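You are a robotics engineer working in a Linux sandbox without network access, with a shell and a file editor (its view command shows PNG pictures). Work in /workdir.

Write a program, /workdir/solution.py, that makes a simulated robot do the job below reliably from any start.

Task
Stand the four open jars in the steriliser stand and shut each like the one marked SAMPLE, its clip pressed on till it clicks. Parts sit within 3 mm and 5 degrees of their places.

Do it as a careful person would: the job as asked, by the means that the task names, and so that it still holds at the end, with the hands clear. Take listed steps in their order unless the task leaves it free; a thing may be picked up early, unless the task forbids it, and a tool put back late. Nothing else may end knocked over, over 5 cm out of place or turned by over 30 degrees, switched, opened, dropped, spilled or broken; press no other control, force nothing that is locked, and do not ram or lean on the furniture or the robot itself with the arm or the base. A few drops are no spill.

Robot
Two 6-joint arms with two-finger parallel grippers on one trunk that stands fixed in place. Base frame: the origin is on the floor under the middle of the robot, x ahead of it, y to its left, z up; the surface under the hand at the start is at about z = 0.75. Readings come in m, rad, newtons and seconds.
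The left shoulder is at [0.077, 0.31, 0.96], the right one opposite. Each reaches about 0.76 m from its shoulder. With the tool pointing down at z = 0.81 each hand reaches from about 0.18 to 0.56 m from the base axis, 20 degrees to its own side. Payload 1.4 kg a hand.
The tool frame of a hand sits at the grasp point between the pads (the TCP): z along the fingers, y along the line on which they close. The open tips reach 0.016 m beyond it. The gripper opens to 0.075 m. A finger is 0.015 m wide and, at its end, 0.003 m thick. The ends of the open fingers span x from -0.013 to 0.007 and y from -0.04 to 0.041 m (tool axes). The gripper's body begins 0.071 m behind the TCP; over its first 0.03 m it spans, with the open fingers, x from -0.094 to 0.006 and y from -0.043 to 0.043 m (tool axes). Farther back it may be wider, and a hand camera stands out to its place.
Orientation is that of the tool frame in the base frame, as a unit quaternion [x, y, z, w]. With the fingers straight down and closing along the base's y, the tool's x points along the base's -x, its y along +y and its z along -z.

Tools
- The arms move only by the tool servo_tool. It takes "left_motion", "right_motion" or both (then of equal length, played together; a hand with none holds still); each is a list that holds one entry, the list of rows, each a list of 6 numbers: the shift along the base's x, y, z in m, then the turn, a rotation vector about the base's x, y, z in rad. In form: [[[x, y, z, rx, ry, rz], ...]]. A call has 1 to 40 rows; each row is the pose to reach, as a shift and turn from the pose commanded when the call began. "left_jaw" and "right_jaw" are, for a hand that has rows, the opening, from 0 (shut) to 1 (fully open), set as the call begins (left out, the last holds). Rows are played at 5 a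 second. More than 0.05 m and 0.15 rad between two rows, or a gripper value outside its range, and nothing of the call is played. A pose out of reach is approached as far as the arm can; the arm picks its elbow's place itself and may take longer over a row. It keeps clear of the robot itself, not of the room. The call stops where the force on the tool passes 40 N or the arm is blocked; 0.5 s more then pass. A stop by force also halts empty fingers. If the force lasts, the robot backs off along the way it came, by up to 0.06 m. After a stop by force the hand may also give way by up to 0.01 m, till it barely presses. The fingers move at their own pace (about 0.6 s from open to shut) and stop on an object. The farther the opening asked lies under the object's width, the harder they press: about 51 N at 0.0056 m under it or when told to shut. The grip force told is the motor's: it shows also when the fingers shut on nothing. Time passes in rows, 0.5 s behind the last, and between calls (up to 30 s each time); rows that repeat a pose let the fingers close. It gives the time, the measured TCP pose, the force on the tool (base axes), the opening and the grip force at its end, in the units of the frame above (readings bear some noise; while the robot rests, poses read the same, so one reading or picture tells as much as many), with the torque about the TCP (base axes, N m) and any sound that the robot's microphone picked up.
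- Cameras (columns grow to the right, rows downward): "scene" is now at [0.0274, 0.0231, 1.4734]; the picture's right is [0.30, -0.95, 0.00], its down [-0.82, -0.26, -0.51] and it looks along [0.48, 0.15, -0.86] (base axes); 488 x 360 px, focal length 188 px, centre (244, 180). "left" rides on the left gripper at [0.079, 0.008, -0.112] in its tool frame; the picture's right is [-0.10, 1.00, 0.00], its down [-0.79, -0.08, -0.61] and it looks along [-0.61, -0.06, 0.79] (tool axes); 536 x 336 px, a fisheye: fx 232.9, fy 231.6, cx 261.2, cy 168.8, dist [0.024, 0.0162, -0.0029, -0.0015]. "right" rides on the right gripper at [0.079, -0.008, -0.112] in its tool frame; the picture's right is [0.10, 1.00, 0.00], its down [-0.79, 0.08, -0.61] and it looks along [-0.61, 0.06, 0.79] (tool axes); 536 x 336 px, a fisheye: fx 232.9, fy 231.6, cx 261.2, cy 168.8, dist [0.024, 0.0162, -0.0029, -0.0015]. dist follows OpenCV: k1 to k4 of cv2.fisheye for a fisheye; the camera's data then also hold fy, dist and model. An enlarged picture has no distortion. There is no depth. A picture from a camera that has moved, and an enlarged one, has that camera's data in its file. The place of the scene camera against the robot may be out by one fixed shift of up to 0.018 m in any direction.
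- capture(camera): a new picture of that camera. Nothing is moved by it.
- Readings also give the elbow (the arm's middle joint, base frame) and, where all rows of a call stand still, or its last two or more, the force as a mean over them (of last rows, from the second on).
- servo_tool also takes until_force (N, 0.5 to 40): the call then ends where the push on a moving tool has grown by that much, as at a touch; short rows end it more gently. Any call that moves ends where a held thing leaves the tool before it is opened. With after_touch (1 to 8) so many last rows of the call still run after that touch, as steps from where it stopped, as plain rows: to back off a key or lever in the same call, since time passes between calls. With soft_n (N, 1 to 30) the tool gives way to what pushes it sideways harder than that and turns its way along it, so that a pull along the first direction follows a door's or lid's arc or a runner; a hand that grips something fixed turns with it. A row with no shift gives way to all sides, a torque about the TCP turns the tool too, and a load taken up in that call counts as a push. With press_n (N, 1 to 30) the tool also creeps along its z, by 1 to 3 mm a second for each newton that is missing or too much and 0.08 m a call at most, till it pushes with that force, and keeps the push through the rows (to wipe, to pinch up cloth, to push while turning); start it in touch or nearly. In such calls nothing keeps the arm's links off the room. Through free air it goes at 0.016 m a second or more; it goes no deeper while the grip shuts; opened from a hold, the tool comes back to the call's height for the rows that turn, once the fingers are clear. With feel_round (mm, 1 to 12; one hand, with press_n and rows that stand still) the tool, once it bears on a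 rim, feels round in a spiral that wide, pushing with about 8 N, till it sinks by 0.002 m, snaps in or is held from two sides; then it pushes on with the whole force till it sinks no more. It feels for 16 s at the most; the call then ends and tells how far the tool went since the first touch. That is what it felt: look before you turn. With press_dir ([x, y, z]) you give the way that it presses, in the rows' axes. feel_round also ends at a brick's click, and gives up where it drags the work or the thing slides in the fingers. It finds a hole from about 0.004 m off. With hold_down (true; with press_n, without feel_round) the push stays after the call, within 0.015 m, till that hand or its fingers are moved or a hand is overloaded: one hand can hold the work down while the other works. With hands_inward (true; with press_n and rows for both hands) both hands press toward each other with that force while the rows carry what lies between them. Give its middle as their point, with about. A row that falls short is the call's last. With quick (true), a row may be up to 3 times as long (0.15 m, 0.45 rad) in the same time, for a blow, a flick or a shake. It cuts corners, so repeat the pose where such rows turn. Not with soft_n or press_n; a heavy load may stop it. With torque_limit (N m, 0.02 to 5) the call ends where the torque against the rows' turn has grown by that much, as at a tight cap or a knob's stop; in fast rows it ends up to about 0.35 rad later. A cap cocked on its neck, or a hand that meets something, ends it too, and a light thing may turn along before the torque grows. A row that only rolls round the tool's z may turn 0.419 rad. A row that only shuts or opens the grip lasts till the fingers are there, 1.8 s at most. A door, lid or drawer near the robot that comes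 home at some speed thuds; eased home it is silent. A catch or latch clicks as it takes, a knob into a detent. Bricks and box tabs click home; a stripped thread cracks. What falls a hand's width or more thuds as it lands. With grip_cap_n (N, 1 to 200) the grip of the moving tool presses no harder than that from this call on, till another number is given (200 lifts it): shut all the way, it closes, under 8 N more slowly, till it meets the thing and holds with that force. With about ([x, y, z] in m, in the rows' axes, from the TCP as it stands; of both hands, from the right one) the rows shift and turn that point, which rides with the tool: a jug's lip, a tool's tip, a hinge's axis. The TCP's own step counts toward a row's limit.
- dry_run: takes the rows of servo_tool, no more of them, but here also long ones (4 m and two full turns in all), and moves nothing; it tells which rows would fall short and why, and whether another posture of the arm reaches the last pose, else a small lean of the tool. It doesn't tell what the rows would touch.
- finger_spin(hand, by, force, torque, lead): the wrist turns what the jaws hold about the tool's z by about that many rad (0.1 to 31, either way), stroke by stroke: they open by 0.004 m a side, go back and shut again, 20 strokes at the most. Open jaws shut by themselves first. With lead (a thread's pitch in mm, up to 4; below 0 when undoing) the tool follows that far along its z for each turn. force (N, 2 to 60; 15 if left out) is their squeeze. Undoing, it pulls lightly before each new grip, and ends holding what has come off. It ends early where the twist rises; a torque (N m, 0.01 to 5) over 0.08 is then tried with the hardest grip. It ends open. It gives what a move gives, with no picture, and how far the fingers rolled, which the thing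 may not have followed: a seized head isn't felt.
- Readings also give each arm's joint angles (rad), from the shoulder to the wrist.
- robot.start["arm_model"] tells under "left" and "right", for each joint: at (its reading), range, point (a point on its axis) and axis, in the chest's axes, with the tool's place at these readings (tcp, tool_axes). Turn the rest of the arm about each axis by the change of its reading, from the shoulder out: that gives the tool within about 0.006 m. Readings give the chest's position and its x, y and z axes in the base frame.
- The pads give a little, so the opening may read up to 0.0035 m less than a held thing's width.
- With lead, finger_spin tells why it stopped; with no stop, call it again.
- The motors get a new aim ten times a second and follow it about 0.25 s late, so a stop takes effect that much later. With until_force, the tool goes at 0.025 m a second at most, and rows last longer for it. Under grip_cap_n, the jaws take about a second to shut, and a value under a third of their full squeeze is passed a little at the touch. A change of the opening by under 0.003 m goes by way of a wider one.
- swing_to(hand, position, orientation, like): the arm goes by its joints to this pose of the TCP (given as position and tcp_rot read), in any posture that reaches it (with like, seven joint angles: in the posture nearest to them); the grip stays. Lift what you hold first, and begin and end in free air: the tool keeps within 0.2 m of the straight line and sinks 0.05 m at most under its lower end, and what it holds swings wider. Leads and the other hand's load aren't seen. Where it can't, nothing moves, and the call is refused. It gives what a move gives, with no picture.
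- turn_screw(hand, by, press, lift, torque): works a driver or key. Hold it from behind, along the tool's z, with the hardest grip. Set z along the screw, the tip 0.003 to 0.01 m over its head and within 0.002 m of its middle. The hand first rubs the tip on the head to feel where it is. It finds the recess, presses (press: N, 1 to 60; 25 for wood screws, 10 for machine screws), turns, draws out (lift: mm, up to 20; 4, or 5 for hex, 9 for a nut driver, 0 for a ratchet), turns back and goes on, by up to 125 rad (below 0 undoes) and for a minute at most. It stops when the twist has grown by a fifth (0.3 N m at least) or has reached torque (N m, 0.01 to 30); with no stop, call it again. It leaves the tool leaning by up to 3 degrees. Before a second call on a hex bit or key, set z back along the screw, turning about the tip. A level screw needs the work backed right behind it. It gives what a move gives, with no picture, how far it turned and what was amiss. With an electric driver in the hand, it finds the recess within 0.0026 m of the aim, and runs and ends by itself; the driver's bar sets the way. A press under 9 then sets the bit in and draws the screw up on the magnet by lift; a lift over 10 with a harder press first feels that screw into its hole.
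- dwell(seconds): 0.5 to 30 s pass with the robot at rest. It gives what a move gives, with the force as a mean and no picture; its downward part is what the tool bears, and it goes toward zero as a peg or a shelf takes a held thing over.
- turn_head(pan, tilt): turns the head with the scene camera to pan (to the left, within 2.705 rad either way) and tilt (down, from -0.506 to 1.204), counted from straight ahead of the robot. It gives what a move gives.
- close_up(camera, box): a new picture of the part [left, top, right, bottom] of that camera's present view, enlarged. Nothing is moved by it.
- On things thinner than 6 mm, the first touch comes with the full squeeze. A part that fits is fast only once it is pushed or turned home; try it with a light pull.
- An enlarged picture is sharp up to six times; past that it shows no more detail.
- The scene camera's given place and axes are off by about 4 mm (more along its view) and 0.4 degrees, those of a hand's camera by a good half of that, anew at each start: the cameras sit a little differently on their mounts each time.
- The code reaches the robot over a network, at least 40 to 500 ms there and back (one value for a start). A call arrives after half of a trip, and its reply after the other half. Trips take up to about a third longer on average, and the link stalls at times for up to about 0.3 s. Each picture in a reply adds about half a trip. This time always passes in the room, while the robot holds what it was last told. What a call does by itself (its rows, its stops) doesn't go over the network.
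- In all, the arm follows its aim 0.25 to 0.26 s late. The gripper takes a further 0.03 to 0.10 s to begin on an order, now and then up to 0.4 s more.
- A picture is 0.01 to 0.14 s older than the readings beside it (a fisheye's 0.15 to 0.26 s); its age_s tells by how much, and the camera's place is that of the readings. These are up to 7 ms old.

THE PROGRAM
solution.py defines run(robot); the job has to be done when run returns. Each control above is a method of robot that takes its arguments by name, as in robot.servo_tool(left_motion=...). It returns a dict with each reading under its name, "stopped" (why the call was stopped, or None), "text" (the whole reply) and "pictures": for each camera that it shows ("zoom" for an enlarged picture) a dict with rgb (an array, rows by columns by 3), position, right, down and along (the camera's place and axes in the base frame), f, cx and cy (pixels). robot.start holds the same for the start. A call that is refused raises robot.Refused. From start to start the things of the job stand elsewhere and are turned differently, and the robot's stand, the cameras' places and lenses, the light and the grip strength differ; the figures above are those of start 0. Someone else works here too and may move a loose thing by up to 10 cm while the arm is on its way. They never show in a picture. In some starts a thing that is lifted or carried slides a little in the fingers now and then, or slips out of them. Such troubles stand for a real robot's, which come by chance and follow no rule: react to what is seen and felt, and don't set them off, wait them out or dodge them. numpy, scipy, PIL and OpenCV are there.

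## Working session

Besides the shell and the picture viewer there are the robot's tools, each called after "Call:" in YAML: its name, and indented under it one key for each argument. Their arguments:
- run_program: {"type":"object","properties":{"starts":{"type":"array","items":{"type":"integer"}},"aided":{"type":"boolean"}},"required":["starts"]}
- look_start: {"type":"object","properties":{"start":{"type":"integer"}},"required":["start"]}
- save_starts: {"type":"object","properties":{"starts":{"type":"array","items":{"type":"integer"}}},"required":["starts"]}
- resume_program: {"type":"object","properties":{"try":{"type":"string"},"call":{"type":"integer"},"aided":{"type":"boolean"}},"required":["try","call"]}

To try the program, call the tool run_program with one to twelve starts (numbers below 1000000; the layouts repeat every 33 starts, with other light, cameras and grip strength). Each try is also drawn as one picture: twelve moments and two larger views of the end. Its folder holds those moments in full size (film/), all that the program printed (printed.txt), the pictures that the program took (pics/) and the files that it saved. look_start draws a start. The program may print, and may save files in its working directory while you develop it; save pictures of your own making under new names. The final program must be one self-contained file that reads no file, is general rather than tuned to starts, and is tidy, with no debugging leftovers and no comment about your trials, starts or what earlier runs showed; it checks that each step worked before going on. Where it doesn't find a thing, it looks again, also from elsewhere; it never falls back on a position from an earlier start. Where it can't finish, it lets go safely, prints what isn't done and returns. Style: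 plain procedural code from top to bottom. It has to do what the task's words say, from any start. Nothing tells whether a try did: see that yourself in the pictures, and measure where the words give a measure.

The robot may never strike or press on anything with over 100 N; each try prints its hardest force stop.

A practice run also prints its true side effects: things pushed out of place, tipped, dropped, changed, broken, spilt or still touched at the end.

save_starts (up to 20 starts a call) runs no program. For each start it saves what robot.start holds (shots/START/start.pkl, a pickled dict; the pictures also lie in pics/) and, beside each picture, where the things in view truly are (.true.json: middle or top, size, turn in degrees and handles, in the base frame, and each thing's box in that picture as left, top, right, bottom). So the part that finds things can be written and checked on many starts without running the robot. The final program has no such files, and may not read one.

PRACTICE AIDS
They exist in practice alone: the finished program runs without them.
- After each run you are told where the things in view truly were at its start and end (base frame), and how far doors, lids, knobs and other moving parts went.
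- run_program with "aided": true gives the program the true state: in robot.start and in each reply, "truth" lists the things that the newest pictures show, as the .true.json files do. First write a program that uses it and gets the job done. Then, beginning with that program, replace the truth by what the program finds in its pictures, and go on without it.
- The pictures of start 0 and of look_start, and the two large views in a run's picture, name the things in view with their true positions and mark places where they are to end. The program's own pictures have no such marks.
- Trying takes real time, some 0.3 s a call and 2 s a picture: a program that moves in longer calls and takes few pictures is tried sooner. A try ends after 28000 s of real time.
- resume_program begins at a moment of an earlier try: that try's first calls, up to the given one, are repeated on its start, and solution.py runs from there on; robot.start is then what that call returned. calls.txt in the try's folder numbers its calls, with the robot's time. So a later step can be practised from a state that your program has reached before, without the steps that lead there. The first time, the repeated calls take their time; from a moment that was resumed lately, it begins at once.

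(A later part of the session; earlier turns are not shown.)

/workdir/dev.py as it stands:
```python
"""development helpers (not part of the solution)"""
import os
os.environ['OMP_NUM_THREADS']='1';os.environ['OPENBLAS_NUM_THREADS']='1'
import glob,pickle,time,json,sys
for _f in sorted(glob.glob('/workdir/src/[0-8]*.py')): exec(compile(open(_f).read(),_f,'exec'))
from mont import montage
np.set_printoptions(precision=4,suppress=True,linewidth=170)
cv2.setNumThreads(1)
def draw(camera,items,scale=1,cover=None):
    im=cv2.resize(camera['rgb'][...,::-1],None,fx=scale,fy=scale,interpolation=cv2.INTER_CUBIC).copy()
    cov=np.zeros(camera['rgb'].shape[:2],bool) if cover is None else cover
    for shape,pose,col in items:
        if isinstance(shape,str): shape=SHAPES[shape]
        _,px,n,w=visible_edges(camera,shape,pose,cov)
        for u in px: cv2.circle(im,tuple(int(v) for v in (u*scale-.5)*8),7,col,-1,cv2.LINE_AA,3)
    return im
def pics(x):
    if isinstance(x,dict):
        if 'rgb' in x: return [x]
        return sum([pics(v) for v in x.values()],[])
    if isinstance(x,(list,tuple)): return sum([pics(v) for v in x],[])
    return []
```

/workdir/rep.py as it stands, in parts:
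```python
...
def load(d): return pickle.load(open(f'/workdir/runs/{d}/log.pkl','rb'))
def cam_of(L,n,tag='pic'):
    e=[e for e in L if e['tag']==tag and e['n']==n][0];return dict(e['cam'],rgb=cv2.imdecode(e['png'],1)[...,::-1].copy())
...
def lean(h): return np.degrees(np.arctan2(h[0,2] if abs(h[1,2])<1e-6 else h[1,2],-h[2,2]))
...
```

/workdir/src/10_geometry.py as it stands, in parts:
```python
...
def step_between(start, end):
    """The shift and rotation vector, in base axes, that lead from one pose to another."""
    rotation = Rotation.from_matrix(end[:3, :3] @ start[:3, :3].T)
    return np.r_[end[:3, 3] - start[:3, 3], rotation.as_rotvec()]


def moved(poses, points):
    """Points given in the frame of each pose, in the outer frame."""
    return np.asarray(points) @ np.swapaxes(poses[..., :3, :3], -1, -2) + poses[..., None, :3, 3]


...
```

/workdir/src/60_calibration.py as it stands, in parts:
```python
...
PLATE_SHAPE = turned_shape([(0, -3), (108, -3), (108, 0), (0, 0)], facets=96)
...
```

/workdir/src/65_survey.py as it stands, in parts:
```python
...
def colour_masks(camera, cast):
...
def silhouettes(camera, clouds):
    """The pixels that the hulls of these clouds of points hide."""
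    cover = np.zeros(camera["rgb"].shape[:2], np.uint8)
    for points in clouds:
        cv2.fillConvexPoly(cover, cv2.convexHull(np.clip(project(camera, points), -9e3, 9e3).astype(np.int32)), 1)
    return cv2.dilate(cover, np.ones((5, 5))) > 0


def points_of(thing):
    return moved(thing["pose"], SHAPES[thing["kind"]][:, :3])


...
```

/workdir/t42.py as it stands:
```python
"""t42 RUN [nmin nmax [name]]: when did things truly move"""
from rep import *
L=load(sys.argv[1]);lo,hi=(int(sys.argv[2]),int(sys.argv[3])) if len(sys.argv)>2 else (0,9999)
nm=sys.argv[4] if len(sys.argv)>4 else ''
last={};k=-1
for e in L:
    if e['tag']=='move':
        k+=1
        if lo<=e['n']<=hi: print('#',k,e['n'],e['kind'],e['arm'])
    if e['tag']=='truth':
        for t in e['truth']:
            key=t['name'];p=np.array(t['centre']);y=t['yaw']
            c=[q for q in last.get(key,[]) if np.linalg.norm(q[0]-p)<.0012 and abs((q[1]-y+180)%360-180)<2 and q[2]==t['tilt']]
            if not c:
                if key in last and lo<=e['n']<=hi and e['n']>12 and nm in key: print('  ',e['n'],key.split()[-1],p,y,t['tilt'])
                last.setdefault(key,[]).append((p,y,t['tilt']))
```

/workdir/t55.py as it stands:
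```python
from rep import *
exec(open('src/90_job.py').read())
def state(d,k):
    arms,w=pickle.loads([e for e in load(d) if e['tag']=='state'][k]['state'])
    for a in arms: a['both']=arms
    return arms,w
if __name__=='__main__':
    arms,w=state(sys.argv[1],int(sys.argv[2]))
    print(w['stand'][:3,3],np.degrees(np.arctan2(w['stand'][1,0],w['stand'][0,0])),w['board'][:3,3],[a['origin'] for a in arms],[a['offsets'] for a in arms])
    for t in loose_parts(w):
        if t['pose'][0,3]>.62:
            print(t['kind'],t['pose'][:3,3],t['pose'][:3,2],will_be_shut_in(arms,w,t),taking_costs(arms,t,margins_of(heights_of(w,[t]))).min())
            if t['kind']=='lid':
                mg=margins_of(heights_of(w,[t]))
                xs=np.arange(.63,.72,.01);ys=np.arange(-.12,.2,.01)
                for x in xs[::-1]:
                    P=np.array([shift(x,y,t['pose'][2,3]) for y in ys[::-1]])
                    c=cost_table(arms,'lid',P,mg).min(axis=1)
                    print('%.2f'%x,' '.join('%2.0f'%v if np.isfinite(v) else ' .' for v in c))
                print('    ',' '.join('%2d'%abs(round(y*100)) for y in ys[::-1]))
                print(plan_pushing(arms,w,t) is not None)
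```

```bash
cd /workdir && python3 rep.py 027_start103 0 8 | cut -c1-170 | grep -v holes; python3 t42.py 027_start103 0 400 | head -40; cat > t58.py <<'E'
from rep import *
for d in sorted(sum([glob.glob('runs/%s*'%p) for p in sys.argv[1:]],[])):
    d=os.path.basename(d);L=load(d)
    for e in L:
        if e['tag']=='move': mv=e
        if e['tag']=='creep': tg=e['target'];zs=[e['start'][2]]
        if e['tag']=='play' and e['by']=='creep': zs.append(step_between(e['tip'],tg)[2])
        if e['tag']=='crept':
            z=-np.array(zs)*1e3
            if any(a>9 and a-b<.3*a and a<20 for a,b in zip(z,z[1:])): print(d,e['n'],mv['kind'],round(lean(mv['hold'])),z.round(1))
E
python3 t58.py 026 027
```

```text
  fit20 mount_by_fingertips None 0.94 (0.3 3.7 0.2|0.0 0.0 0.0)
   calibrate True
  fit55 mount_by_fingertips None 0.92 (1.0 -1.6 -3.2|0.0 0.0 0.0)
   calibrate True
  fit111 refit jar 0.55 (1.2 -0.5 -1.9|-0.5 -0.3 -0.6)

#0 n114 t236 lid left 10° [386.  95. 794.]->[311. -67. 762.] rest cost 0.5 cpu 7
  fit119 refit lid 0.23 (7.8 10.0 0.8|1.7 3.5 -0.7)
  took False 75.1

#1 n129 t266 lid left 14° [387.   5. 793.]->[311. -67. 762.] rest cost 0.8 cpu 6
  fit134 refit lid 0.27 (3.7 -1.1 -1.0|0.2 1.5 -0.1)
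  fit140 refit lid 0.36 (-0.2 4.9 -3.2|-0.1 2.5 -0.4)
  fit146 refit lid 0.37 (0.3 0.9 0.2|0.3 0.3 0.2)
  creep (1.1 0.6 -34.4) (1.7 -0.0 -8.4) (-0.6 0.2 -0.7) rot [ 0.4  0.3 -0.3]
  took False 74.8

#2 n161 t333 clip left 35° [608.  46. 756.]->[311. -97. 762.] rest cost 3.3 cpu 7
  fit166 refit clip 0.64 (0.2 -0.2 -1.3|0.3 0.1 0.7)
  creep (1.2 -1.7 -32.9) (-0.1 0.8 -8.6) (-0.5 -0.8 -3.5) (-0.4 -0.1 -1.3) rot [ 0.3  0.1 -0.1]
  took True 16.7
  fit177 held_part clip 0.66 (-2.7 4.8 0.3|1.5 1.0 1.0)
  creep (4.4 -4.2 -32.2) (0.4 -1.2 -9.1) (-0.4 1.9 -1.8) (-0.9 1.9 -2.1) (-0.7 1.9 -1.7) rot [-0.  -0.3 -0.2]
  creep (-0.7 1.9 -5.7) (-0.9 2.1 -5.5) (-1.6 2.4 -5.2) rot [ 0.1 -0.2 -0.3]
   lower True
  fit187 refit clip 0.67 (0.4 -4.3 5.4|0.3 0.5 0.3)
  put True (311.7 -101.3 767.4) (-101.7 -107.6 -51.3)

#3 n197 t407 lid left 5° [400.  14. 790.]->[311.  -7. 762.] rest cost 4.7 cpu 4
  fit202 refit lid 0.42 (9.4 -0.8 -2.1|1.0 -2.3 0.1)
  fit208 refit lid 0.44 (0.3 -0.1 0.2|-0.0 0.1 -0.3)
  creep (0.2 0.7 -35.1) (-1.0 0.4 -10.8) (-0.6 0.4 -1.3) rot [ 0.4  0.3 -0.2]
  took False 75.1

#4 n223 t460 lid left 5° [410.  13. 788.]->[311.  -7. 762.] rest cost 8.1 cpu 5
  fit228 refit lid 0.38 (-4.1 1.2 3.4|-1.5 0.9 -0.3)
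  fit234 refit lid 0.38 (3.4 0.4 -3.2|2.2 -0.8 0.1)
  creep (4.0 0.0 -37.7) (1.1 0.3 -9.9) (-0.8 -0.6 -0.8) rot [ 1.4  0.6 -0.2]
  took False 75.1

#5 n249 t513 lid right 38° [367.  53. 779.]->[311.  -7. 762.] rest cost 8.9 cpu 4
  fit254 refit lid 0.24 (3.2 -1.6 2.3|-1.0 1.1 0.6)
  took False 75.1
  fit269 refit lid 0.58 (-0.8 -0.5 0.3|0.2 -1.2 -0.4)

#6 n273 t575 lid right 5° [409.  15. 788.]->[ 492. -125.  762.] rest cost 12.4 cpu 4
  fit278 refit lid 0.37 (-3.1 -7.2 2.2|-2.2 -0.9 -1.0)
  fit284 refit lid 0.39 (-1.0 0.2 0.4|0.0 -0.3 -1.1)
  creep (-1.8 0.7 -35.2) (0.6 0.1 -6.6) (0.4 0.1 -0.1) rot [ 0.4 -0.2 -0.2]
  took False 75.1

#7 n299 t625 lid right 5° [405.   8. 791.]->[ 492. -125.  762.] rest cost 15.7 cpu 4
  fit304 refit lid 0.35 (9.6 -5.7 0.3|6.4 -0.2 0.1)
  took False 75.1

#8 n314 t659 jar right 25° [284. 102. 760.]->[514.  12. 765.] SEAT cost 1.4 cpu 4
  fit319 refit jar 0.53 (-0.0 1.3 3.4|0.9 -0.2 -0.0)
  creep (-0.5 1.0 -37.3) (-0.9 0.6 -9.1) (-0.0 -0.9 -2.5) (-0.5 0.6 0.9) rot [ 1.2 -0.  -0.1]
  took True 57.1
  fit330 held_part jar 0.57 (-0.2 1.0 0.4|1.1 0.1 0.0)
  creep (1.8 0.7 -19.5) (-1.2 -0.5 -4.2) (0.2 0.2 -0.1) rot [-0.9  1.1  0.2]
  creep (0.2 0.2 -21.6) (-1.2 0.2 -10.7) (0.8 0.3 2.7) rot [-0.1  0.2  0.2]
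  creep (0.8 0.3 -1.3) (-1.2 0.0 -1.4) (-1.1 -0.6 -1.3) rot [-0.2  0.6 -0.2]
   lower True
  fit342 stack_foot None 0.54 (1.2 -0.5 0.2|0.0 0.0 0.0)
  fit342 refit jar 0.53 (0.2 0.2 -0.0|0.1 -0.1 0.2)
  put True (515.7 11.7 765.2) (1.3 -0.3 0.2)
# 0 114 lid left
# 1 129 lid left
# 2 161 clip left
# 3 197 lid left
   218 stand [0.462 0.064 0.783] -90.0 0
# 4 223 lid left
# 5 249 lid right
# 6 273 lid right
# 7 299 lid right
# 8 314 jar right
   330 jar [0.509 0.014 0.847] 60.0 3
   342 jar [0.512 0.017 0.803] 62.0 0
# 9 352 jar left
   368 jar [0.51  0.113 0.843] -52.0 4
   379 jar [0.51  0.113 0.803] -50.0 0
# 10 389 jar left
026_start66 1016 clip 58 [40.5 10.7  9.1  8.3  8.3  8.1  0.5]
026_start66 1130 clip 64 [36.4 11.2 10.2  9.7  9.5  9.5  9.5]
026_start66 1143 clip 64 [35.2 10.3  9.2  8.6  8.5  8.5  8.5]
026_start66 1156 clip 64 [33.6  9.6  7.8  7.4  7.2  6.9  6.8]
026_start66 1169 clip 64 [36.4 11.6 10.4  9.7  9.8  9.7  9.9]
026_start66 1182 clip 64 [35.  10.8 10.   9.3  9.1  9.   8.9]
026_start66 1204 clip 64 [35.  13.  11.7 11.4 11.4 11.3 11. ]
026_start66 1217 clip 64 [33.6 11.  10.1  9.3  9.2  9.2  9.2]
026_start66 1230 clip 64 [35.7 13.2 11.6 11.3 11.4 11.4 11.2]
026_start66 1243 clip 64 [33.7 11.1 10.   9.2  9.2  9.1  9.1]
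026_start66 1256 clip 64 [36.4 13.7 12.4 12.1 11.8 11.8 11.6]
026_start66 1410 clip 60 [34.4 11.8 10.8 10.4 10.4 10.4 10.3]
026_start66 1423 clip 60 [35.9 10.6  9.7  9.2  9.2  9.1  9.1]
026_start66 1436 clip 60 [35.7 11.   9.9  9.4  9.4  9.4  9.4]
026_start66 1449 clip 60 [34.8 10.   9.2  8.8  8.7  8.6  8.6]
026_start66 1462 clip 60 [34.8 10.1  9.6  9.   8.8  8.8  8.6]
026_start66 1484 clip 62 [33.2 11.4 10.5  9.9  9.6  9.7  9.5]
026_start66 1497 clip 62 [34.7 10.9 10.   9.2  9.   8.9  8.9]
026_start66 1510 clip 62 [34.5 10.4  9.2  8.7  8.6  8.5  8.5]
026_start66 1563 clip 56 [39.6 13.6 12.7 12.2 12.1 12.1 11.8]
026_start66 1576 clip 56 [36.7 13.6 12.2 11.7 11.9 11.4 11.6]
026_start66 1610 clip 62 [35.5 13.2 12.  11.5 11.3 11.3 11.2]
026_start66 1623 clip 62 [33.8 11.8 10.7 10.1 10.  10.   9.8]
026_start66 1636 clip 62 [33.7 10.9  9.9  9.1  9.1  8.9  8.9]
026_start66 1649 clip 62 [33.8 10.   8.9  8.   7.7  7.5  7.3]
026_start67 347 jar 30 [20.7 19.6 18.6]
026_start67 358 jar 30 [21.6 18.9 17.8]
026_start67 379 jar 30 [20.4 19.2 18.4]
026_start67 390 jar 30 [23.8 18.7 18.3]
026_start67 402 jar 30 [20.9 19.  18.3]
026_start67 448 jar 35 [23.1 19.6 18.8]
026_start67 460 jar 35 [21.  19.  18.4]
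026_start67 482 jar 35 [24.5 19.  18.8]
026_start67 493 jar 35 [22.7 18.9 18.3]
026_start67 503 jar 35 [19.  18.8]
026_start67 554 jar 35 [23.  19.4 18.5]
026_start67 573 jar 35 [22.9 18.9 18.3]
026_start67 584 jar 35 [20.3 19.3 18.7]
026_start67 595 jar 35 [22.1 19.2 18.5]
026_start67 751 jar 35 [24.1 19.3 18.6]
026_start67 762 jar 35 [21.  19.4 18.5]
026_start67 773 jar 35 [21.4 19.3 18.5]
026_start67 783 jar 35 [23.5 19.5 18.4]
026_start67 806 jar 35 [23.9 18.9 18.8]
026_start67 907 jar 42 [22.6 19.  18.4]
026_start67 968 jar 40 [20.5 17.4 17.4]
026_start67 978 jar 40 [24.2 17.4 17.2]
026_start67 988 jar 40 [24.2 17.4 17.3]
026_start67 998 jar 40 [17.6 17.2]
026_start67 1009 jar 40 [23.3 17.5 17.3]
026_start67 1019 jar 40 [18.2 17.2]
026_start67 1074 jar 40 [19.7 19.4]
026_start67 1099 jar 40 [22.2 19.1 18.9]
026_start67 1196 jar 35 [24.3 19.1 17.9]
026_start67 1223 jar 35 [20.7 19.  18.1]
026_start67 1234 jar 35 [21.9 19.  18.3]
026_start67 1397 jar 30 [21.3 19.1 18.3]
026_start67 1412 jar 30 [20.8 19.  18.1]
026_start67 1425 jar 30 [22.4 18.8 17.8]
026_start67 1440 jar 30 [23.3 19.  18.1]
026_start67 1450 jar 30 [23.8 18.8 17.8]
026_start67 1520 jar 42 [20.  18.8]
026_start67 1631 jar 40 [23.3 18.9 18.9]
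026_start67 1655 jar 40 [21.2 19.1 18.8]
026_start67 1737 jar 30 [21.  18.9 18.3]
026_start67 1749 jar 30 [20.6 19.  17.8]
026_start67 1770 jar 30 [20.5 19.  18. ]
026_start67 1781 jar 30 [20.9 18.9 18.2]
026_start67 1839 jar 42 [22.2 19.1 18.5]
026_start67 1878 jar 42 [22.1 19.3 18.6]
026_start67 1937 jar 30 [21.1 19.  18.4]
026_start67 1947 jar 30 [22.5 19.  18.1]
026_start67 1960 jar 30 [20.2 19.  18.4]
026_start67 1971 jar 30 [21.2 18.9 18.4]
026_start67 1982 jar 30 [22.2 18.8 18.3]
026_start67 2049 jar 40 [22.1 18.8 18.4]
026_start67 2071 jar 40 [22.5 19.  18.3]
026_start67 2081 jar 40 [20.5 18.9 18.4]
026_start67 2248 jar 40 [22.9 19.1 18.3]
026_start67 2259 jar 40 [21.7 18.7 17.6]
026_start67 2270 jar 40 [23.4 18.4 17.6]
026_start67 2283 jar 40 [21.2 18.1 17.8]
026_start67 2342 jar 46 [20.9 18.7 18. ]
026_start67 2362 jar 46 [22.5 19.  18.1]
026_start67 2374 jar 46 [23.8 18.8 18.3]
026_start70 1135 clip 56 [37.2 12.4 11.4 11.1 11.  11.  10.9]
026_start70 1157 clip 64 [38.7 12.3 11.6 11.3 11.1 11.1 11.1]
026_start80 1024 lid 30 [31.5 10.3 10.2 10.3 -0.5]
026_start89 856 clip 130 [11.2 11.6 10.7]
026_start89 901 clip 60 [38.6 10.5  9.2  8.1  7.9  7.9  7.9]
026_start89 914 clip 60 [34.8 10.3  9.   7.9  7.8  7.8  7.6]
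026_start89 927 clip 60 [34.2 10.   8.6  7.4  7.1  6.8  6.6]
026_start89 970 clip 62 [34.5 12.1 10.7 10.3 10.3 10.2  9.8]
026_start89 983 clip 62 [34.1 10.2  8.7  8.   8.   7.8  7.6]
026_start89 1074 clip 62 [41.  12.  11.1 11.  10.9 10.7 10.7]
026_start89 1087 clip 62 [35.5 10.3  9.2  8.7  8.4  8.3  8.2]
026_start89 1100 clip 62 [35.  10.3  9.4  9.1  9.   8.9  8.8]
026_start89 1113 clip 62 [33.6  9.6  8.9  8.3  8.2  8.1  8. ]
027_start122 901 clip 130 [ 9.7 10. ]
027_start122 1003 clip -110 [10.9 11.2 10.6]
027_start125 116 clip 90 [31.  10.6  9.3  8.8  8.9]
027_start125 118 clip 90 [12.9 13.3 12.7]
027_start99 859 clip 44 [8.9 9.1 8.2]
027_start99 955 clip -40 [30.9 15.6 14.2 13.2 12.8]
027_start99 957 clip -40 [16.8 17.2 16.1]
```

```bash
cd /workdir && cat > t59.py <<'E'
from t55 import *
d=sys.argv[1];L=load(d)
S=[e for e in L if e['tag']=='state']
for k in map(int,sys.argv[2:]):
    arms,w=state(d,k);print(k,[(t['kind'][0],(t['pose'][:3,3]*1e3).round().astype(int).tolist(),round(float(t['support']),2),t['missed']) for t in w['things'] if t['kind']=='lid'],len(w['disproved']))
arms,w=state(d,int(sys.argv[2]));n=[e['n'] for e in L if e['tag']=='view' and e['n']<=S[int(sys.argv[2])]['n']][-1]
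c=cam_of(L,n,'view');c['pose']=w['scene']['pose']
im=draw(c,[(t['kind'],t['pose'],(0,255,0)) for t in w['things']]);m=colour_masks(c,w['cast'])['lid']
cv2.imwrite('pics/m.png',np.concatenate([im[100:-100],(c['rgb'][...,::-1]*(.4+.6*m[...,None])).astype(np.uint8)[100:-100]]))
print([(t['name'].split()[-1],t['centre'],t['tilt']) for t in [e for e in L if e['tag']=='truth'][0]['truth'] if 'lid' in t['name']])
print(sorted({(tuple(np.round(t['centre'],2)),t['tilt']) for e in L if e['tag']=='truth' and e['n']<100 for t in e['truth'] if 'lid' in t['name']}))
E
python3 t59.py 027_start103 0 1 3 5 7 8 12 16 19
```

```text
0 [('l', [377, -313, 762], 0.76, 0), ('l', [356, -219, 762], 0.76, 0), ('l', [386, 95, 794], 0.67, 0), ('l', [387, 5, 793], 0.66, 0)] 0
1 [('l', [377, -313, 762], 0.76, 0), ('l', [356, -219, 762], 0.76, 0), ('l', [387, 5, 793], 0.66, 0), ('l', [645, -75, 750], 0.66, 0)] 1
3 [('l', [377, -313, 762], 0.76, 0), ('l', [356, -219, 762], 0.76, 0), ('l', [400, 14, 790], 0.53, 1), ('l', [645, -75, 750], 0.66, 0)] 1
5 [('l', [377, -313, 762], 0.76, 0), ('l', [356, -219, 762], 0.76, 0), ('l', [409, 15, 788], 0.51, 3), ('l', [645, -75, 750], 0.65, 0), ('l', [367, 53, 779], 0.59, 0)] 1
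7 [('l', [377, -313, 762], 0.77, 0), ('l', [356, -219, 762], 0.76, 0), ('l', [405, 8, 791], 0.5, 4), ('l', [645, -75, 750], 0.66, 0), ('l', [264, -28, 761], 0.46, 0)] 2
8 [('l', [377, -313, 762], 0.76, 0), ('l', [356, -219, 762], 0.76, 0), ('l', [645, -75, 750], 0.66, 0), ('l', [264, -28, 761], 0.46, 0)] 3
12 [('l', [377, -313, 762], 0.76, 0), ('l', [356, -219, 762], 0.76, 0), ('l', [645, -75, 750], 0.66, 0), ('l', [264, -28, 761], 0.46, 0)] 3
16 [('l', [377, -313, 762], 0.76, 0), ('l', [356, -219, 762], 0.75, 0), ('l', [645, -75, 750], 0.66, 0), ('l', [264, -28, 761], 0.45, 0)] 3
19 [('l', [264, -28, 761], 0.45, 0)] 3
[('lid', [0.259, -0.021, 0.769], 24), ('lid', [0.351, -0.212, 0.769], 0), ('lid', [0.372, -0.306, 0.769], 0), ('lid', [0.641, -0.071, 0.757], 0)]
[((np.float64(0.26), np.float64(-0.02), np.float64(0.77)), 24), ((np.float64(0.35), np.float64(-0.21), np.float64(0.77)), 0), ((np.float64(0.37), np.float64(-0.31), np.float64(0.77)), 0), ((np.float64(0.64), np.float64(-0.07), np.float64(0.76)), 0)]
```

View /workdir/pics/m.png

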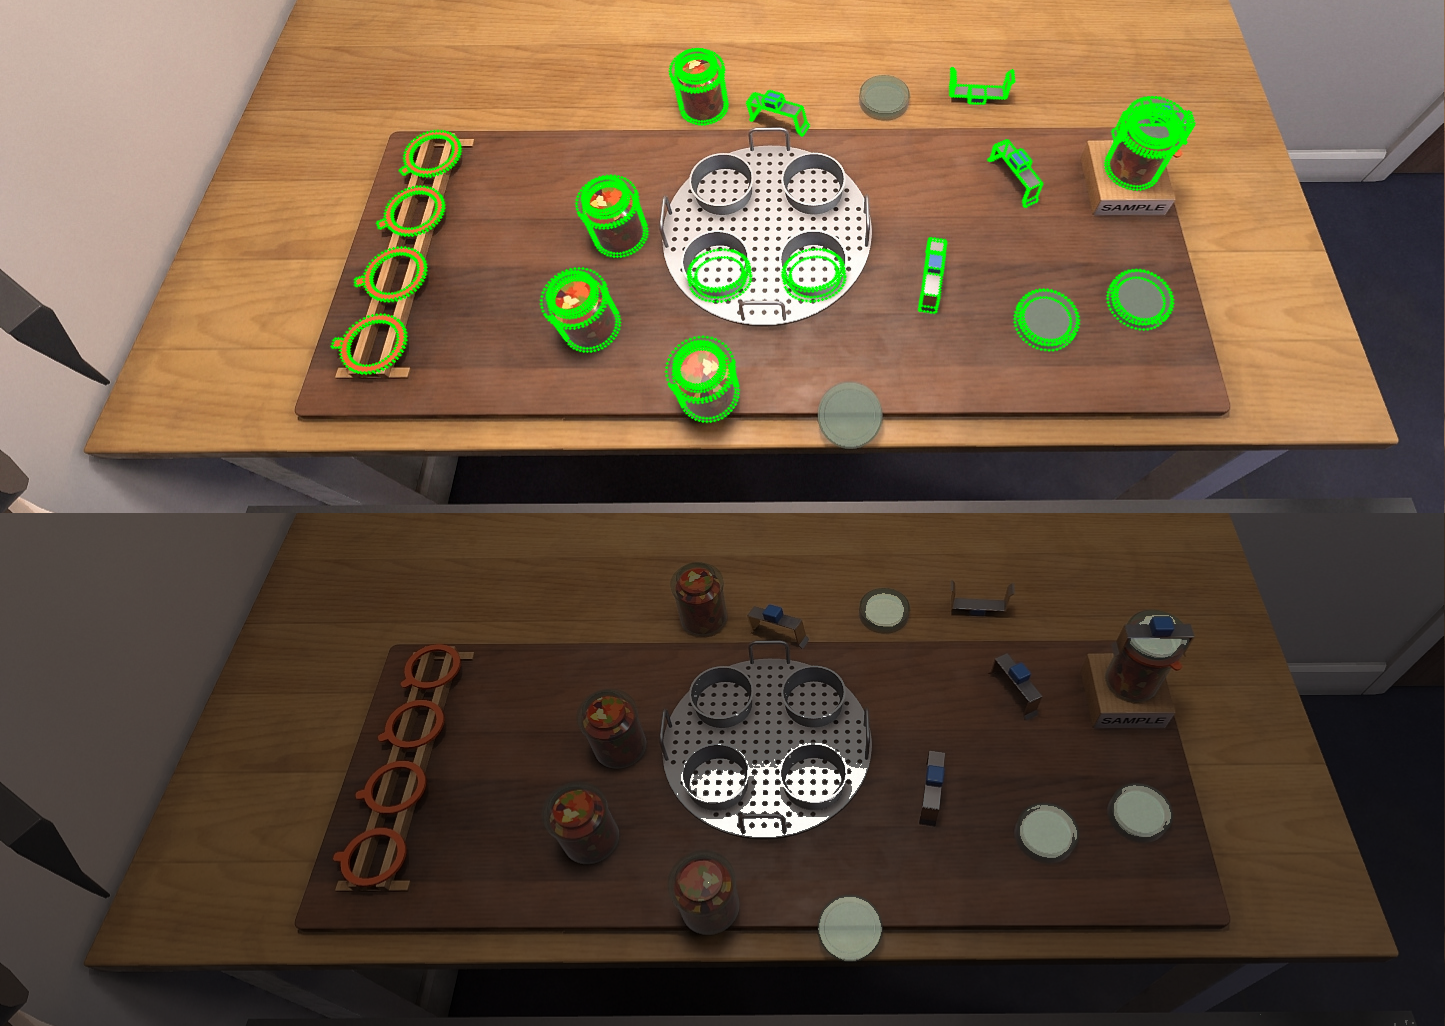

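```bash
cd /workdir && cat src/60_calibration.py; python3 - <<'E'
from t55 import *
for d in sorted(glob.glob('runs/027*')+glob.glob('runs/026*')):
    d=os.path.basename(d);L=load(d);arms,w=state(d,0);n=[e['n'] for e in L if e['tag']=='view'][1];c=cam_of(L,n,'view');c['pose']=w['scene']['pose']
    m=colour_masks(c,w['cast'])['lid'];st=silhouettes(c,[moved(w['stand'],PLATE_SHAPE[:,:3])]);lids=silhouettes(c,[points_of(t) for t in w['things'] if t['kind']=='lid'])&~st
    mx=c['rgb'].max(2)
    print(d,w['cast'].round(2),'plate share %.2f'%m[st].mean(),'max pct plate',np.percentile(mx[st],[50,90]),'masked',np.percentile(mx[st&m],[10,50]) if (st&m).any() else '','lid',np.percentile(mx[lids&m],[50,99]),'%.2f'%m[lids].mean())
E
```

```text
# ---------------------------------------------------------------- calibration on the stand

HOLE_PITCH = 0.01194
CUP_PLACES = [(x, y) for x in (0.048, -0.048) for y in (0.048, -0.048)]
PLATE_SHAPE = turned_shape([(0, -3), (108, -3), (108, 0), (0, 0)], facets=96)
STAND_SHAPE = np.concatenate([PLATE_SHAPE] + [SHAPES["cup"] + np.r_[place, np.zeros(13)] for place in CUP_PLACES])
FINGERTIP_OUTLINE = np.array([(6, 7.5, -10), (6, 5.8, 0), (6, 3, 15), (6, 0, 15), (-4.5, 0, 15), (-13, 0, 6),
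                              (-19, 0, -2), (-25.5, 0, -12)])


def find_holes(camera, stand, reach):
    """The places of small round dark spots at the level of the stand's plate, in the stand's frame."""
    fine = 0.0005
    axis = np.arange(-reach, reach, fine)
    grey = camera["rgb"].astype(np.float32).mean(axis=2)
    top = cv2.GaussianBlur(sample(grey, project(camera, moved(stand, level_grid(axis, axis, 0.0)))), (0, 0), 1)
    ground = cv2.morphologyEx(top, cv2.MORPH_CLOSE, cv2.getStructuringElement(cv2.MORPH_ELLIPSE, (17, 17)))
    dark = 1 - top / (ground + 1)
    _, labels, boxes, _ = cv2.connectedComponentsWithStats((dark > 0.25).astype(np.uint8))
    spots = []
    for label, (left, up, width, height, area) in enumerate(boxes):
        if 20 < area < 130 and area > 0.62 * width * height and max(width, height) < 1.45 * min(width, height):
            window = np.s_[up:up + height, left:left + width]
            weights = (labels[window] == label) * np.clip(dark[window] - 0.25, 0, 0.2)
            spots.append((np.mgrid[window] * weights).sum(axis=(1, 2)) / weights.sum())
    return np.reshape(spots, (-1, 2)) * fine - reach


def number_holes(spots):
    """Grid numbers for the spots, counted from one in their midst, and which spots lie on the grid."""
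    distances, neighbours = cKDTree(spots).query(spots, 5)
    regular = (np.abs(distances[:, 1:] / HOLE_PITCH - 1) < 0.25).all(axis=1)
    if regular.sum() < 4:
        return spots, np.zeros(len(spots), bool)
    away = np.linalg.norm(spots - np.median(spots[regular], axis=0), axis=1)
    first = np.argmin(np.where(regular, away, np.inf))
    links = (spots[neighbours[first, 1:]] - spots[first]) @ [1, 1j]
    numbers = (spots - spots[first]) @ [1, 1j] / (links**4).mean()**0.25
    numbers, away = np.c_[numbers.real, numbers.imag], np.linalg.norm(spots - spots[first], axis=1)
    for radius, slack in ((0.022, 0.3), (0.035, 0.2), (0.05, 0.15), (0.08, 0.12), (0.2, 0.1), (0.2, 0.06)):
        good = (away < radius) & (np.abs(numbers - np.rint(numbers)).max(axis=1) < slack)
        mapping = cv2.findHomography(spots[good], np.rint(numbers[good]))[0] if good.sum() > 4 else None
        if mapping is None:
            return spots, np.zeros(len(spots), bool)
        numbers = cv2.perspectiveTransform(spots[None], mapping)[0]
    return np.rint(numbers), good


def sight_stand(camera, stand):
    """The camera's pose in the stand's frame, from the holes and the cups; None if they don't show."""
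    spots = find_holes(camera, stand, 0.15)
    numbers, good = number_holes(spots) if len(spots) >= 30 else (spots, np.zeros(0, bool))
    if good.sum() < 30:
        return None
    pixels = project(camera, moved(stand, np.c_[spots[good], np.zeros(good.sum())]))
    numbers = numbers[good] + np.rint((spots[good] / HOLE_PITCH - numbers[good]).mean(axis=0))
    holes, rough = np.c_[numbers * HOLE_PITCH, np.zeros(len(numbers))], np.linalg.inv(stand) @ camera["pose"]
    solution = least_squares(lambda step: (project(dict(camera, pose=as_pose(step) @ rough), holes) - pixels).ravel(),
                             np.zeros(6), loss="cauchy", f_scale=0.2, x_scale=0.01)
    seen, cover = dict(camera, pose=as_pose(solution.x) @ rough), np.zeros(camera["rgb"].shape[:2], bool)
    middles = [shift(i * HOLE_PITCH, j * HOLE_PITCH) for i in range(-5, 6) for j in range(-5, 6)]
    supports = [edge_support(seen, STAND_SHAPE, middle, cover, slack=1.5) for middle in middles]
    return np.linalg.inv(middles[np.argmax(supports)]) @ seen["pose"] if max(supports) > 0.4 else None


def stand_by_holes(camera, stand):
    """The stand's pose as a few of its holes show it, if that is within half their pitch; else None."""
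    spots = find_holes(camera, stand, 0.105)
    if len(spots) < 8:
        return None
    phase = np.angle(np.exp(2j * np.pi * spots / HOLE_PITCH).mean(axis=0)) / (2 * np.pi)
    holes = np.c_[np.rint(spots / HOLE_PITCH - phase) * HOLE_PITCH, np.zeros(len(spots))]
    pixels = project(camera, moved(stand, np.c_[spots, np.zeros(len(spots))]))
    spread = np.array([0.01, 0.01, 0.006, 0.007, 0.007, 0.007])

    def errors(values):
        return np.r_[(project(camera, moved(stand @ as_pose(values * spread), holes)) - pixels).ravel() / 0.3, values]

    solution = least_squares(errors, np.r_[phase * HOLE_PITCH, np.zeros(4)] / spread, loss="cauchy")
    matched = np.abs(solution.fun[:-6]).reshape(-1, 2).max(axis=1) < 3
    step = solution.x * spread
    step[:2] -= np.rint(step[:2] / HOLE_PITCH) * HOLE_PITCH
    return stand @ as_pose(step) if matched.sum() >= max(8, 0.6 * len(spots)) else None


def tints(camera):
    """How much redder than green and how much greener than blue each pixel is."""
    logs = np.log(cv2.GaussianBlur(camera["rgb"].astype(np.float32), (0, 0), 1) + 12)
    return logs[..., :2] - logs[..., 1:]


def colour_cast(camera, stand):
    """The tints that a camera gives to the stand's grey steel."""
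    line = np.linspace(-0.1, 0.1, 100)
    steel = project(camera, moved(stand, np.r_[np.outer(line, [1, 0, 0]), np.outer(line, [0, 1, 0])]))
    return np.median(sample(tints(camera), steel[None])[0], axis=0)


def viewpoints(arm, point):
    """Joints from which the hand camera sees a point well, each unlike those before it."""
    way = point - arm["base"]
    facing = shift(*arm["base"][:2]) @ turn("z", np.arctan2(way[1], way[0]))
    poses = np.array([facing @ shift(out, aside, z) @ turn("z", heading) @ turn("y", -lean) @ DOWN
                      for out in np.arange(0.22, 0.66, 0.04) for aside in (-0.1, 0, 0.1) for z in (0.93, 0.99)
                      for heading in (-0.7, -0.35, 0, 0.35, 0.7) for lean in (-0.3, 0, 0.3, 0.55, 0.75)])
    joints, cameras = joints_for(arm, poses), poses @ arm["mount"]
    sight = point - cameras[:, :3, 3]
    local = np.einsum("nij,ni->nj", cameras[:, :3, :3], unit(sight))
    good = ((room_in_joints(joints) > 0.15) & (unit(sight)[:, 2] < -0.55) & (np.linalg.norm(sight, axis=1) < 0.42)
            & (np.abs(local[:, 0]) < 0.25) & (local[:, 1] < -0.1) & (local[:, 1] > -0.45) & (poses[:, 0, 3] > 0.27))
    if not good.any():
        return []
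    joints = joints[good]
    chosen = [joints[np.argmin(np.linalg.norm(joints - np.median(joints, axis=0), axis=1))]]
    for _ in range(9):
        chosen.append(joints[np.argmax(cKDTree(chosen).query(joints)[0])])
    return chosen


def fit_arm(arm, stand, views, mount):
    """Set the arm's joint offsets, origin and camera mount so that they explain its views of the stand."""
    spread = np.array([8, 5, 5, 35, 35, 35, 18, 15, 3, 0.4, 0.4, 0.4, 4, 4, 4]) / 1000

    def errors(values):
        arm["offsets"], arm["origin"], step = np.split(values * spread, [6, 9])
        arm["mount"] = as_pose(step) @ mount
        misses = [step_between(stand, tool_pose(arm, joints) @ arm["mount"] @ np.linalg.inv(seen))
                  for joints, seen in views]
        return np.r_[(np.array(misses) / [6e-4, 6e-4, 8e-4, 2e-3, 2e-3, 2e-3]).ravel(), values]

    errors(least_squares(errors, np.zeros(15), loss="soft_l1", f_scale=3).x)


def mount_by_fingertips(robot, arm):
    """The hand camera's pose in the tool frame, from where it sees the open fingers; None if it doesn't."""
    camera = dict(hand_view(robot, arm, tool_pose(arm)[:3, 3], 0.058), pose=arm["mount"])
    outline = FINGERTIP_OUTLINE + [0, arm["opening"] * 500, 0]
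    shape = np.r_[outline_shape(outline), outline_shape(outline * [1, -1, 1])]
    fingers, support = fit_shape(camera, shape, np.eye(4), np.eye(4), [0.003, 0.003, 0.004, 0, 0, 0])
    return np.linalg.inv(fingers) @ arm["mount"] if support > 0.65 else None


def calibrate(robot, arm, stand, heights):
    """Find where the arm truly stands against its readings; False if it cannot see enough for that."""
    mount, views = None, []
    for joints in viewpoints(arm, stand[:3, 3]):
        travel(robot, arm, joints, heights, opening=FULL_OPENING)
        if mount is None:
            mount = mount_by_fingertips(robot, arm)
        camera = hand_view(robot, arm, stand[:3, 3], 0.125)
        seen = sight_stand(camera, stand)
        if seen is not None:
            views.append((arm["joints"], seen))
            arm["cast"] = colour_cast(dict(camera, pose=stand @ seen), stand)
        if views and mount is not None:
            fit_arm(arm, stand, views, mount)
            if len(views) >= 5:
                break
    return mount is not None and len(views) >= 3


026_start66 [0.09 0.02] plate share 0.03 max pct plate [158. 222.] masked [ 60. 115.] lid [115. 139.] 0.64
026_start67 [-0.05 -0.03] plate share 0.00 max pct plate [139. 181.] masked [41. 48.] lid [100. 137.] 0.64
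026_start70 [-0.  0.] plate share 0.00 max pct plate [169. 233.] masked [53. 62.] lid [117. 136.] 0.65
026_start71 [0.04 0.04] plate share 0.00 max pct plate [131. 168.] masked [53. 54.] lid [109. 156.] 0.63
026_start72 [0.03 0.01] plate share 0.00 max pct plate [185. 231.] masked [59. 72.] lid [113. 124.] 0.67
026_start76 [-0.   -0.01] plate share 0.00 max pct plate [191. 252.] masked [52.5 65. ] lid [124. 133.] 0.58
026_start77 [ 0.01 -0.01] plate share 0.00 max pct plate [153. 200.] masked [54. 63.] lid [143. 157.] 0.68
026_start78 [-0.   -0.05] plate share 0.00 max pct plate [211. 253.] masked [74. 88.] lid [183. 196.] 0.63
026_start80 [0.03 0.01] plate share 0.00 max pct plate [156. 199.] masked [59.2 60. ] lid [130. 150.] 0.60
026_start89 [0.03 0.02] plate share 0.00 max pct plate [223. 254.] masked [80. 80.] lid [137. 150.] 0.60
026_start92 [0.07 0.04] plate share 0.01 max pct plate [158. 205.] masked [ 53. 250.] lid [123. 146.] 0.66
026_start98 [0.03 0.02] plate share 0.01 max pct plate [173. 222.] masked [ 68. 100.] lid [121. 133.] 0.72
027_start100 [-0.04 -0.06] plate share 0.01 max pct plate [156. 200.] masked [ 69.3 119. ] lid [118. 165.] 0.63
027_start101 [ 0.   -0.02] plate share 0.00 max pct plate [179. 233.] masked [ 90. 127.] lid [135. 167.] 0.64
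027_start103 [0.06 0.04] plate share 0.18 max pct plate [230. 254.] masked [251. 253.] lid [134. 142.] 0.62
027_start107 [0.04 0.02] plate share 0.01 max pct plate [178. 235.] masked [56.1 88. ] lid [119. 128.] 0.64
027_start110 [0.04 0.01] plate share 0.01 max pct plate [188. 239.] masked [ 76.6 141. ] lid [168. 186.] 0.69
027_start111 [0.05 0.01] plate share 0.00 max pct plate [193. 243.] masked [66. 84.] lid [182. 193.] 0.62
027_start112 [-0.01 -0.01] plate share 0.02 max pct plate [141. 179.] masked [45. 58.] lid [102. 145.] 0.66
027_start113 [-0.04 -0.02] plate share 0.00 max pct plate [135. 178.] masked [27.3 39.5] lid [123. 144.] 0.62
027_start122 [-0.01 -0.  ] plate share 0.00 max pct plate [214. 249.] masked [56.8 62. ] lid [133. 150.] 0.66
027_start125 [0.02 0.05] plate share 0.00 max pct plate [150. 190.] masked [54.2 57. ] lid [146. 172.] 0.64
027_start131 [0.01 0.03] plate share 0.00 max pct plate [172. 223.] masked [54. 57.] lid [105. 117.] 0.67
027_start99 [0.01 0.01] plate share 0.00 max pct plate [222. 254.] masked  lid [156. 167.] 0.61
```

```bash
cd /workdir && python3 rep.py 027_start113 0 7 | cut -c1-150 | grep -v holes | head -64; python3 t42.py 027_start113 0 260 | head -30
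```

```text
  fit20 mount_by_fingertips None 0.92 (-2.5 1.7 3.3|0.0 0.0 0.0)
   calibrate True
  fit55 mount_by_fingertips None 0.91 (-3.0 -4.1 -1.0|0.0 0.0 0.0)
   calibrate True

#0 n90 t172 clip right -48° [703. -23. 751.]->[353. 211. 762.] rest cost 12.8 cpu 8
  fit95 refit clip 0.64 (-0.1 -1.9 -4.0|-2.5 -1.0 -1.1)
  creep (0.1 0.7 -44.0) (1.3 0.3 -6.4) (-2.0 0.5 -2.5) (0.0 -2.2 -0.0) (-0.7 -0.1 1.9) rot [0.5 0.  0.1]
  took False 42.3

#1 n112 t241 clip right -48° [703. -25. 750.]->[353. 211. 762.] rest cost 17.3 cpu 7
  fit117 refit clip 0.22 (1.8 2.8 0.9|0.6 -3.9 4.0)
  took False 42.3

#2 n127 t280 clip right 50° [700. -28. 752.]->[353. 211. 762.] rest cost 13.6 cpu 8
  fit132 refit clip 0.56 (8.6 5.6 -2.9|-0.0 -0.1 -0.6)
  fit138 refit clip 0.60 (-0.8 -0.2 -0.4|-2.7 2.4 -0.5)
  creep (1.1 2.5 -35.3) (1.4 0.7 -5.4) (-1.1 -0.7 -5.7) (1.1 0.4 5.2) rot [-1.2  3.6 -0.4]
  took False 35.2

#3 n152 t345 clip right 58° [709. -21. 750.]->[353. 211. 762.] rest cost 16.1 cpu 8
  fit157 refit clip 0.60 (-0.0 -0.5 -2.8|0.1 0.0 -0.0)
  creep (0.9 -0.2 -48.3) (1.2 0.9 -6.3) (-0.1 0.6 -0.2) rot [ 0.1  0.2 -0. ]
  took True 15.2
  fit167 held_part clip 0.72 (-1.0 0.1 -0.0|0.5 0.7 -1.4)
  creep (1.4 -0.4 -31.8) (0.3 1.7 -6.5) (-1.0 -1.5 -3.9) (-1.0 -1.8 -3.8) (-1.4 -2.1 -4.0) rot [-0.2  1.1  0.8]
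  creep (-1.4 -2.1 -8.0) (-2.7 -3.3 -8.2) (-3.2 -5.6 -8.3) rot [-1.1  1.9  1.2]
   lower True
  fit177 refit clip 0.45 (1.7 -1.1 1.2|-0.1 -1.2 -2.9)
  put True (358.7 214.4 769.0) (-99.2 15.3 -49.7)

#4 n187 t424 lid right 14° [696.  35. 751.]->[678.  65. 751.] rest cost 25.3 cpu 6
  fit192 refit lid 0.66 (-1.3 1.3 -3.8|-1.2 1.5 0.6)
  creep (-0.8 1.2 -37.9) (1.5 0.9 -7.0) (-0.3 -1.3 -3.8) (1.9 0.0 5.7) rot [0.1 1.6 0.8]
   push False

#5 n206 t473 lid right 35° [694.  36. 750.]->[677.  66. 750.] rest cost 26.0 cpu 7
  fit211 refit lid 0.65 (-0.0 0.2 -3.2|0.1 -0.1 0.5)
  creep (1.1 1.0 -35.5) (4.1 2.2 0.1) (-0.3 -1.4 -2.6) (-0.7 -0.8 -2.2) (-0.6 -1.0 -2.2) (0.5 -1.1 1.7) rot [1.6 0.5 1.9]
  fit220 refit lid 0.66 (5.6 -0.1 3.8|0.3 -0.1 -0.1)
   push True

#6 n230 t530 lid left 44° [682.  66. 754.]->[ 447. -208.  762.] rest cost 10.4 cpu 4
  fit235 refit lid 0.54 (0.1 0.1 -2.9|-0.2 -0.2 -0.4)
  creep (1.9 -0.9 -34.1) (2.5 -1.1 -2.5) (-0.6 -0.2 -3.6) (-2.5 0.8 -4.6) (-2.3 0.5 -3.9) (-2.2 0.8 -3.5) (-2.0 0.7 -2.5) rot [ 0.4  0.1 -0.1]
  !! 243 stopped in row 9 (left hand): the held thing left the tool; the commanded pose is now the measured one []
  took False 74.7

#7 n255 t588 lid left 42° [683.  67. 750.]->[ 447. -208.  762.] rest cost 15.8 cpu 4
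  fit260 refit lid 0.55 (-1.6 -0.3 0.7|-0.0 0.0 -0.2)
  creep (0.0 -0.3 -29.2) (0.5 0.9 -9.4) (2.4 -0.7 2.6) (1.8 0.1 1.5) (-3.1 1.1 -1.7) rot [ 0.5  0.5 -0.1]
  took True 56.5
  fit272 held_part lid 0.51 (0.2 -0.2 1.3|0.2 -0.2 0.1)
  creep (1.9 -1.1 -31.6) (1.5 -1.6 -7.5) (0.3 2.0 -2.5) (0.0 1.6 -2.2) (0.0 1.4 -2.0) rot [ 0.7 -0.5  0.1]
  creep (0.0 1.4 -6.0) (-0.4 1.8 -5.8) (-1.1 2.3 -5.7) rot [ 1.  -0.4  0.1]
   lower True
  fit282 refit lid 0.19 (1.1 -2.7 1.7|3.9 0.9 -0.4)
  put True (448.4 -212.1 769.4) (-10.5 -315.5 -63.1)
# 0 90 clip right
   107 clip [ 0.707 -0.028  0.771] 38.0 0
# 1 112 clip right
# 2 127 clip right
# 3 152 clip right
   167 clip [0.352 0.205 0.811] 44.0 2
   177 clip [0.357 0.21  0.783] 44.0 0
# 4 187 lid right
# 5 206 lid right
   220 lid [0.679 0.059 0.757] 177.0 0
# 6 230 lid left
   250 lid [0.677 0.059 0.757] 176.0 0
# 7 255 lid left
```

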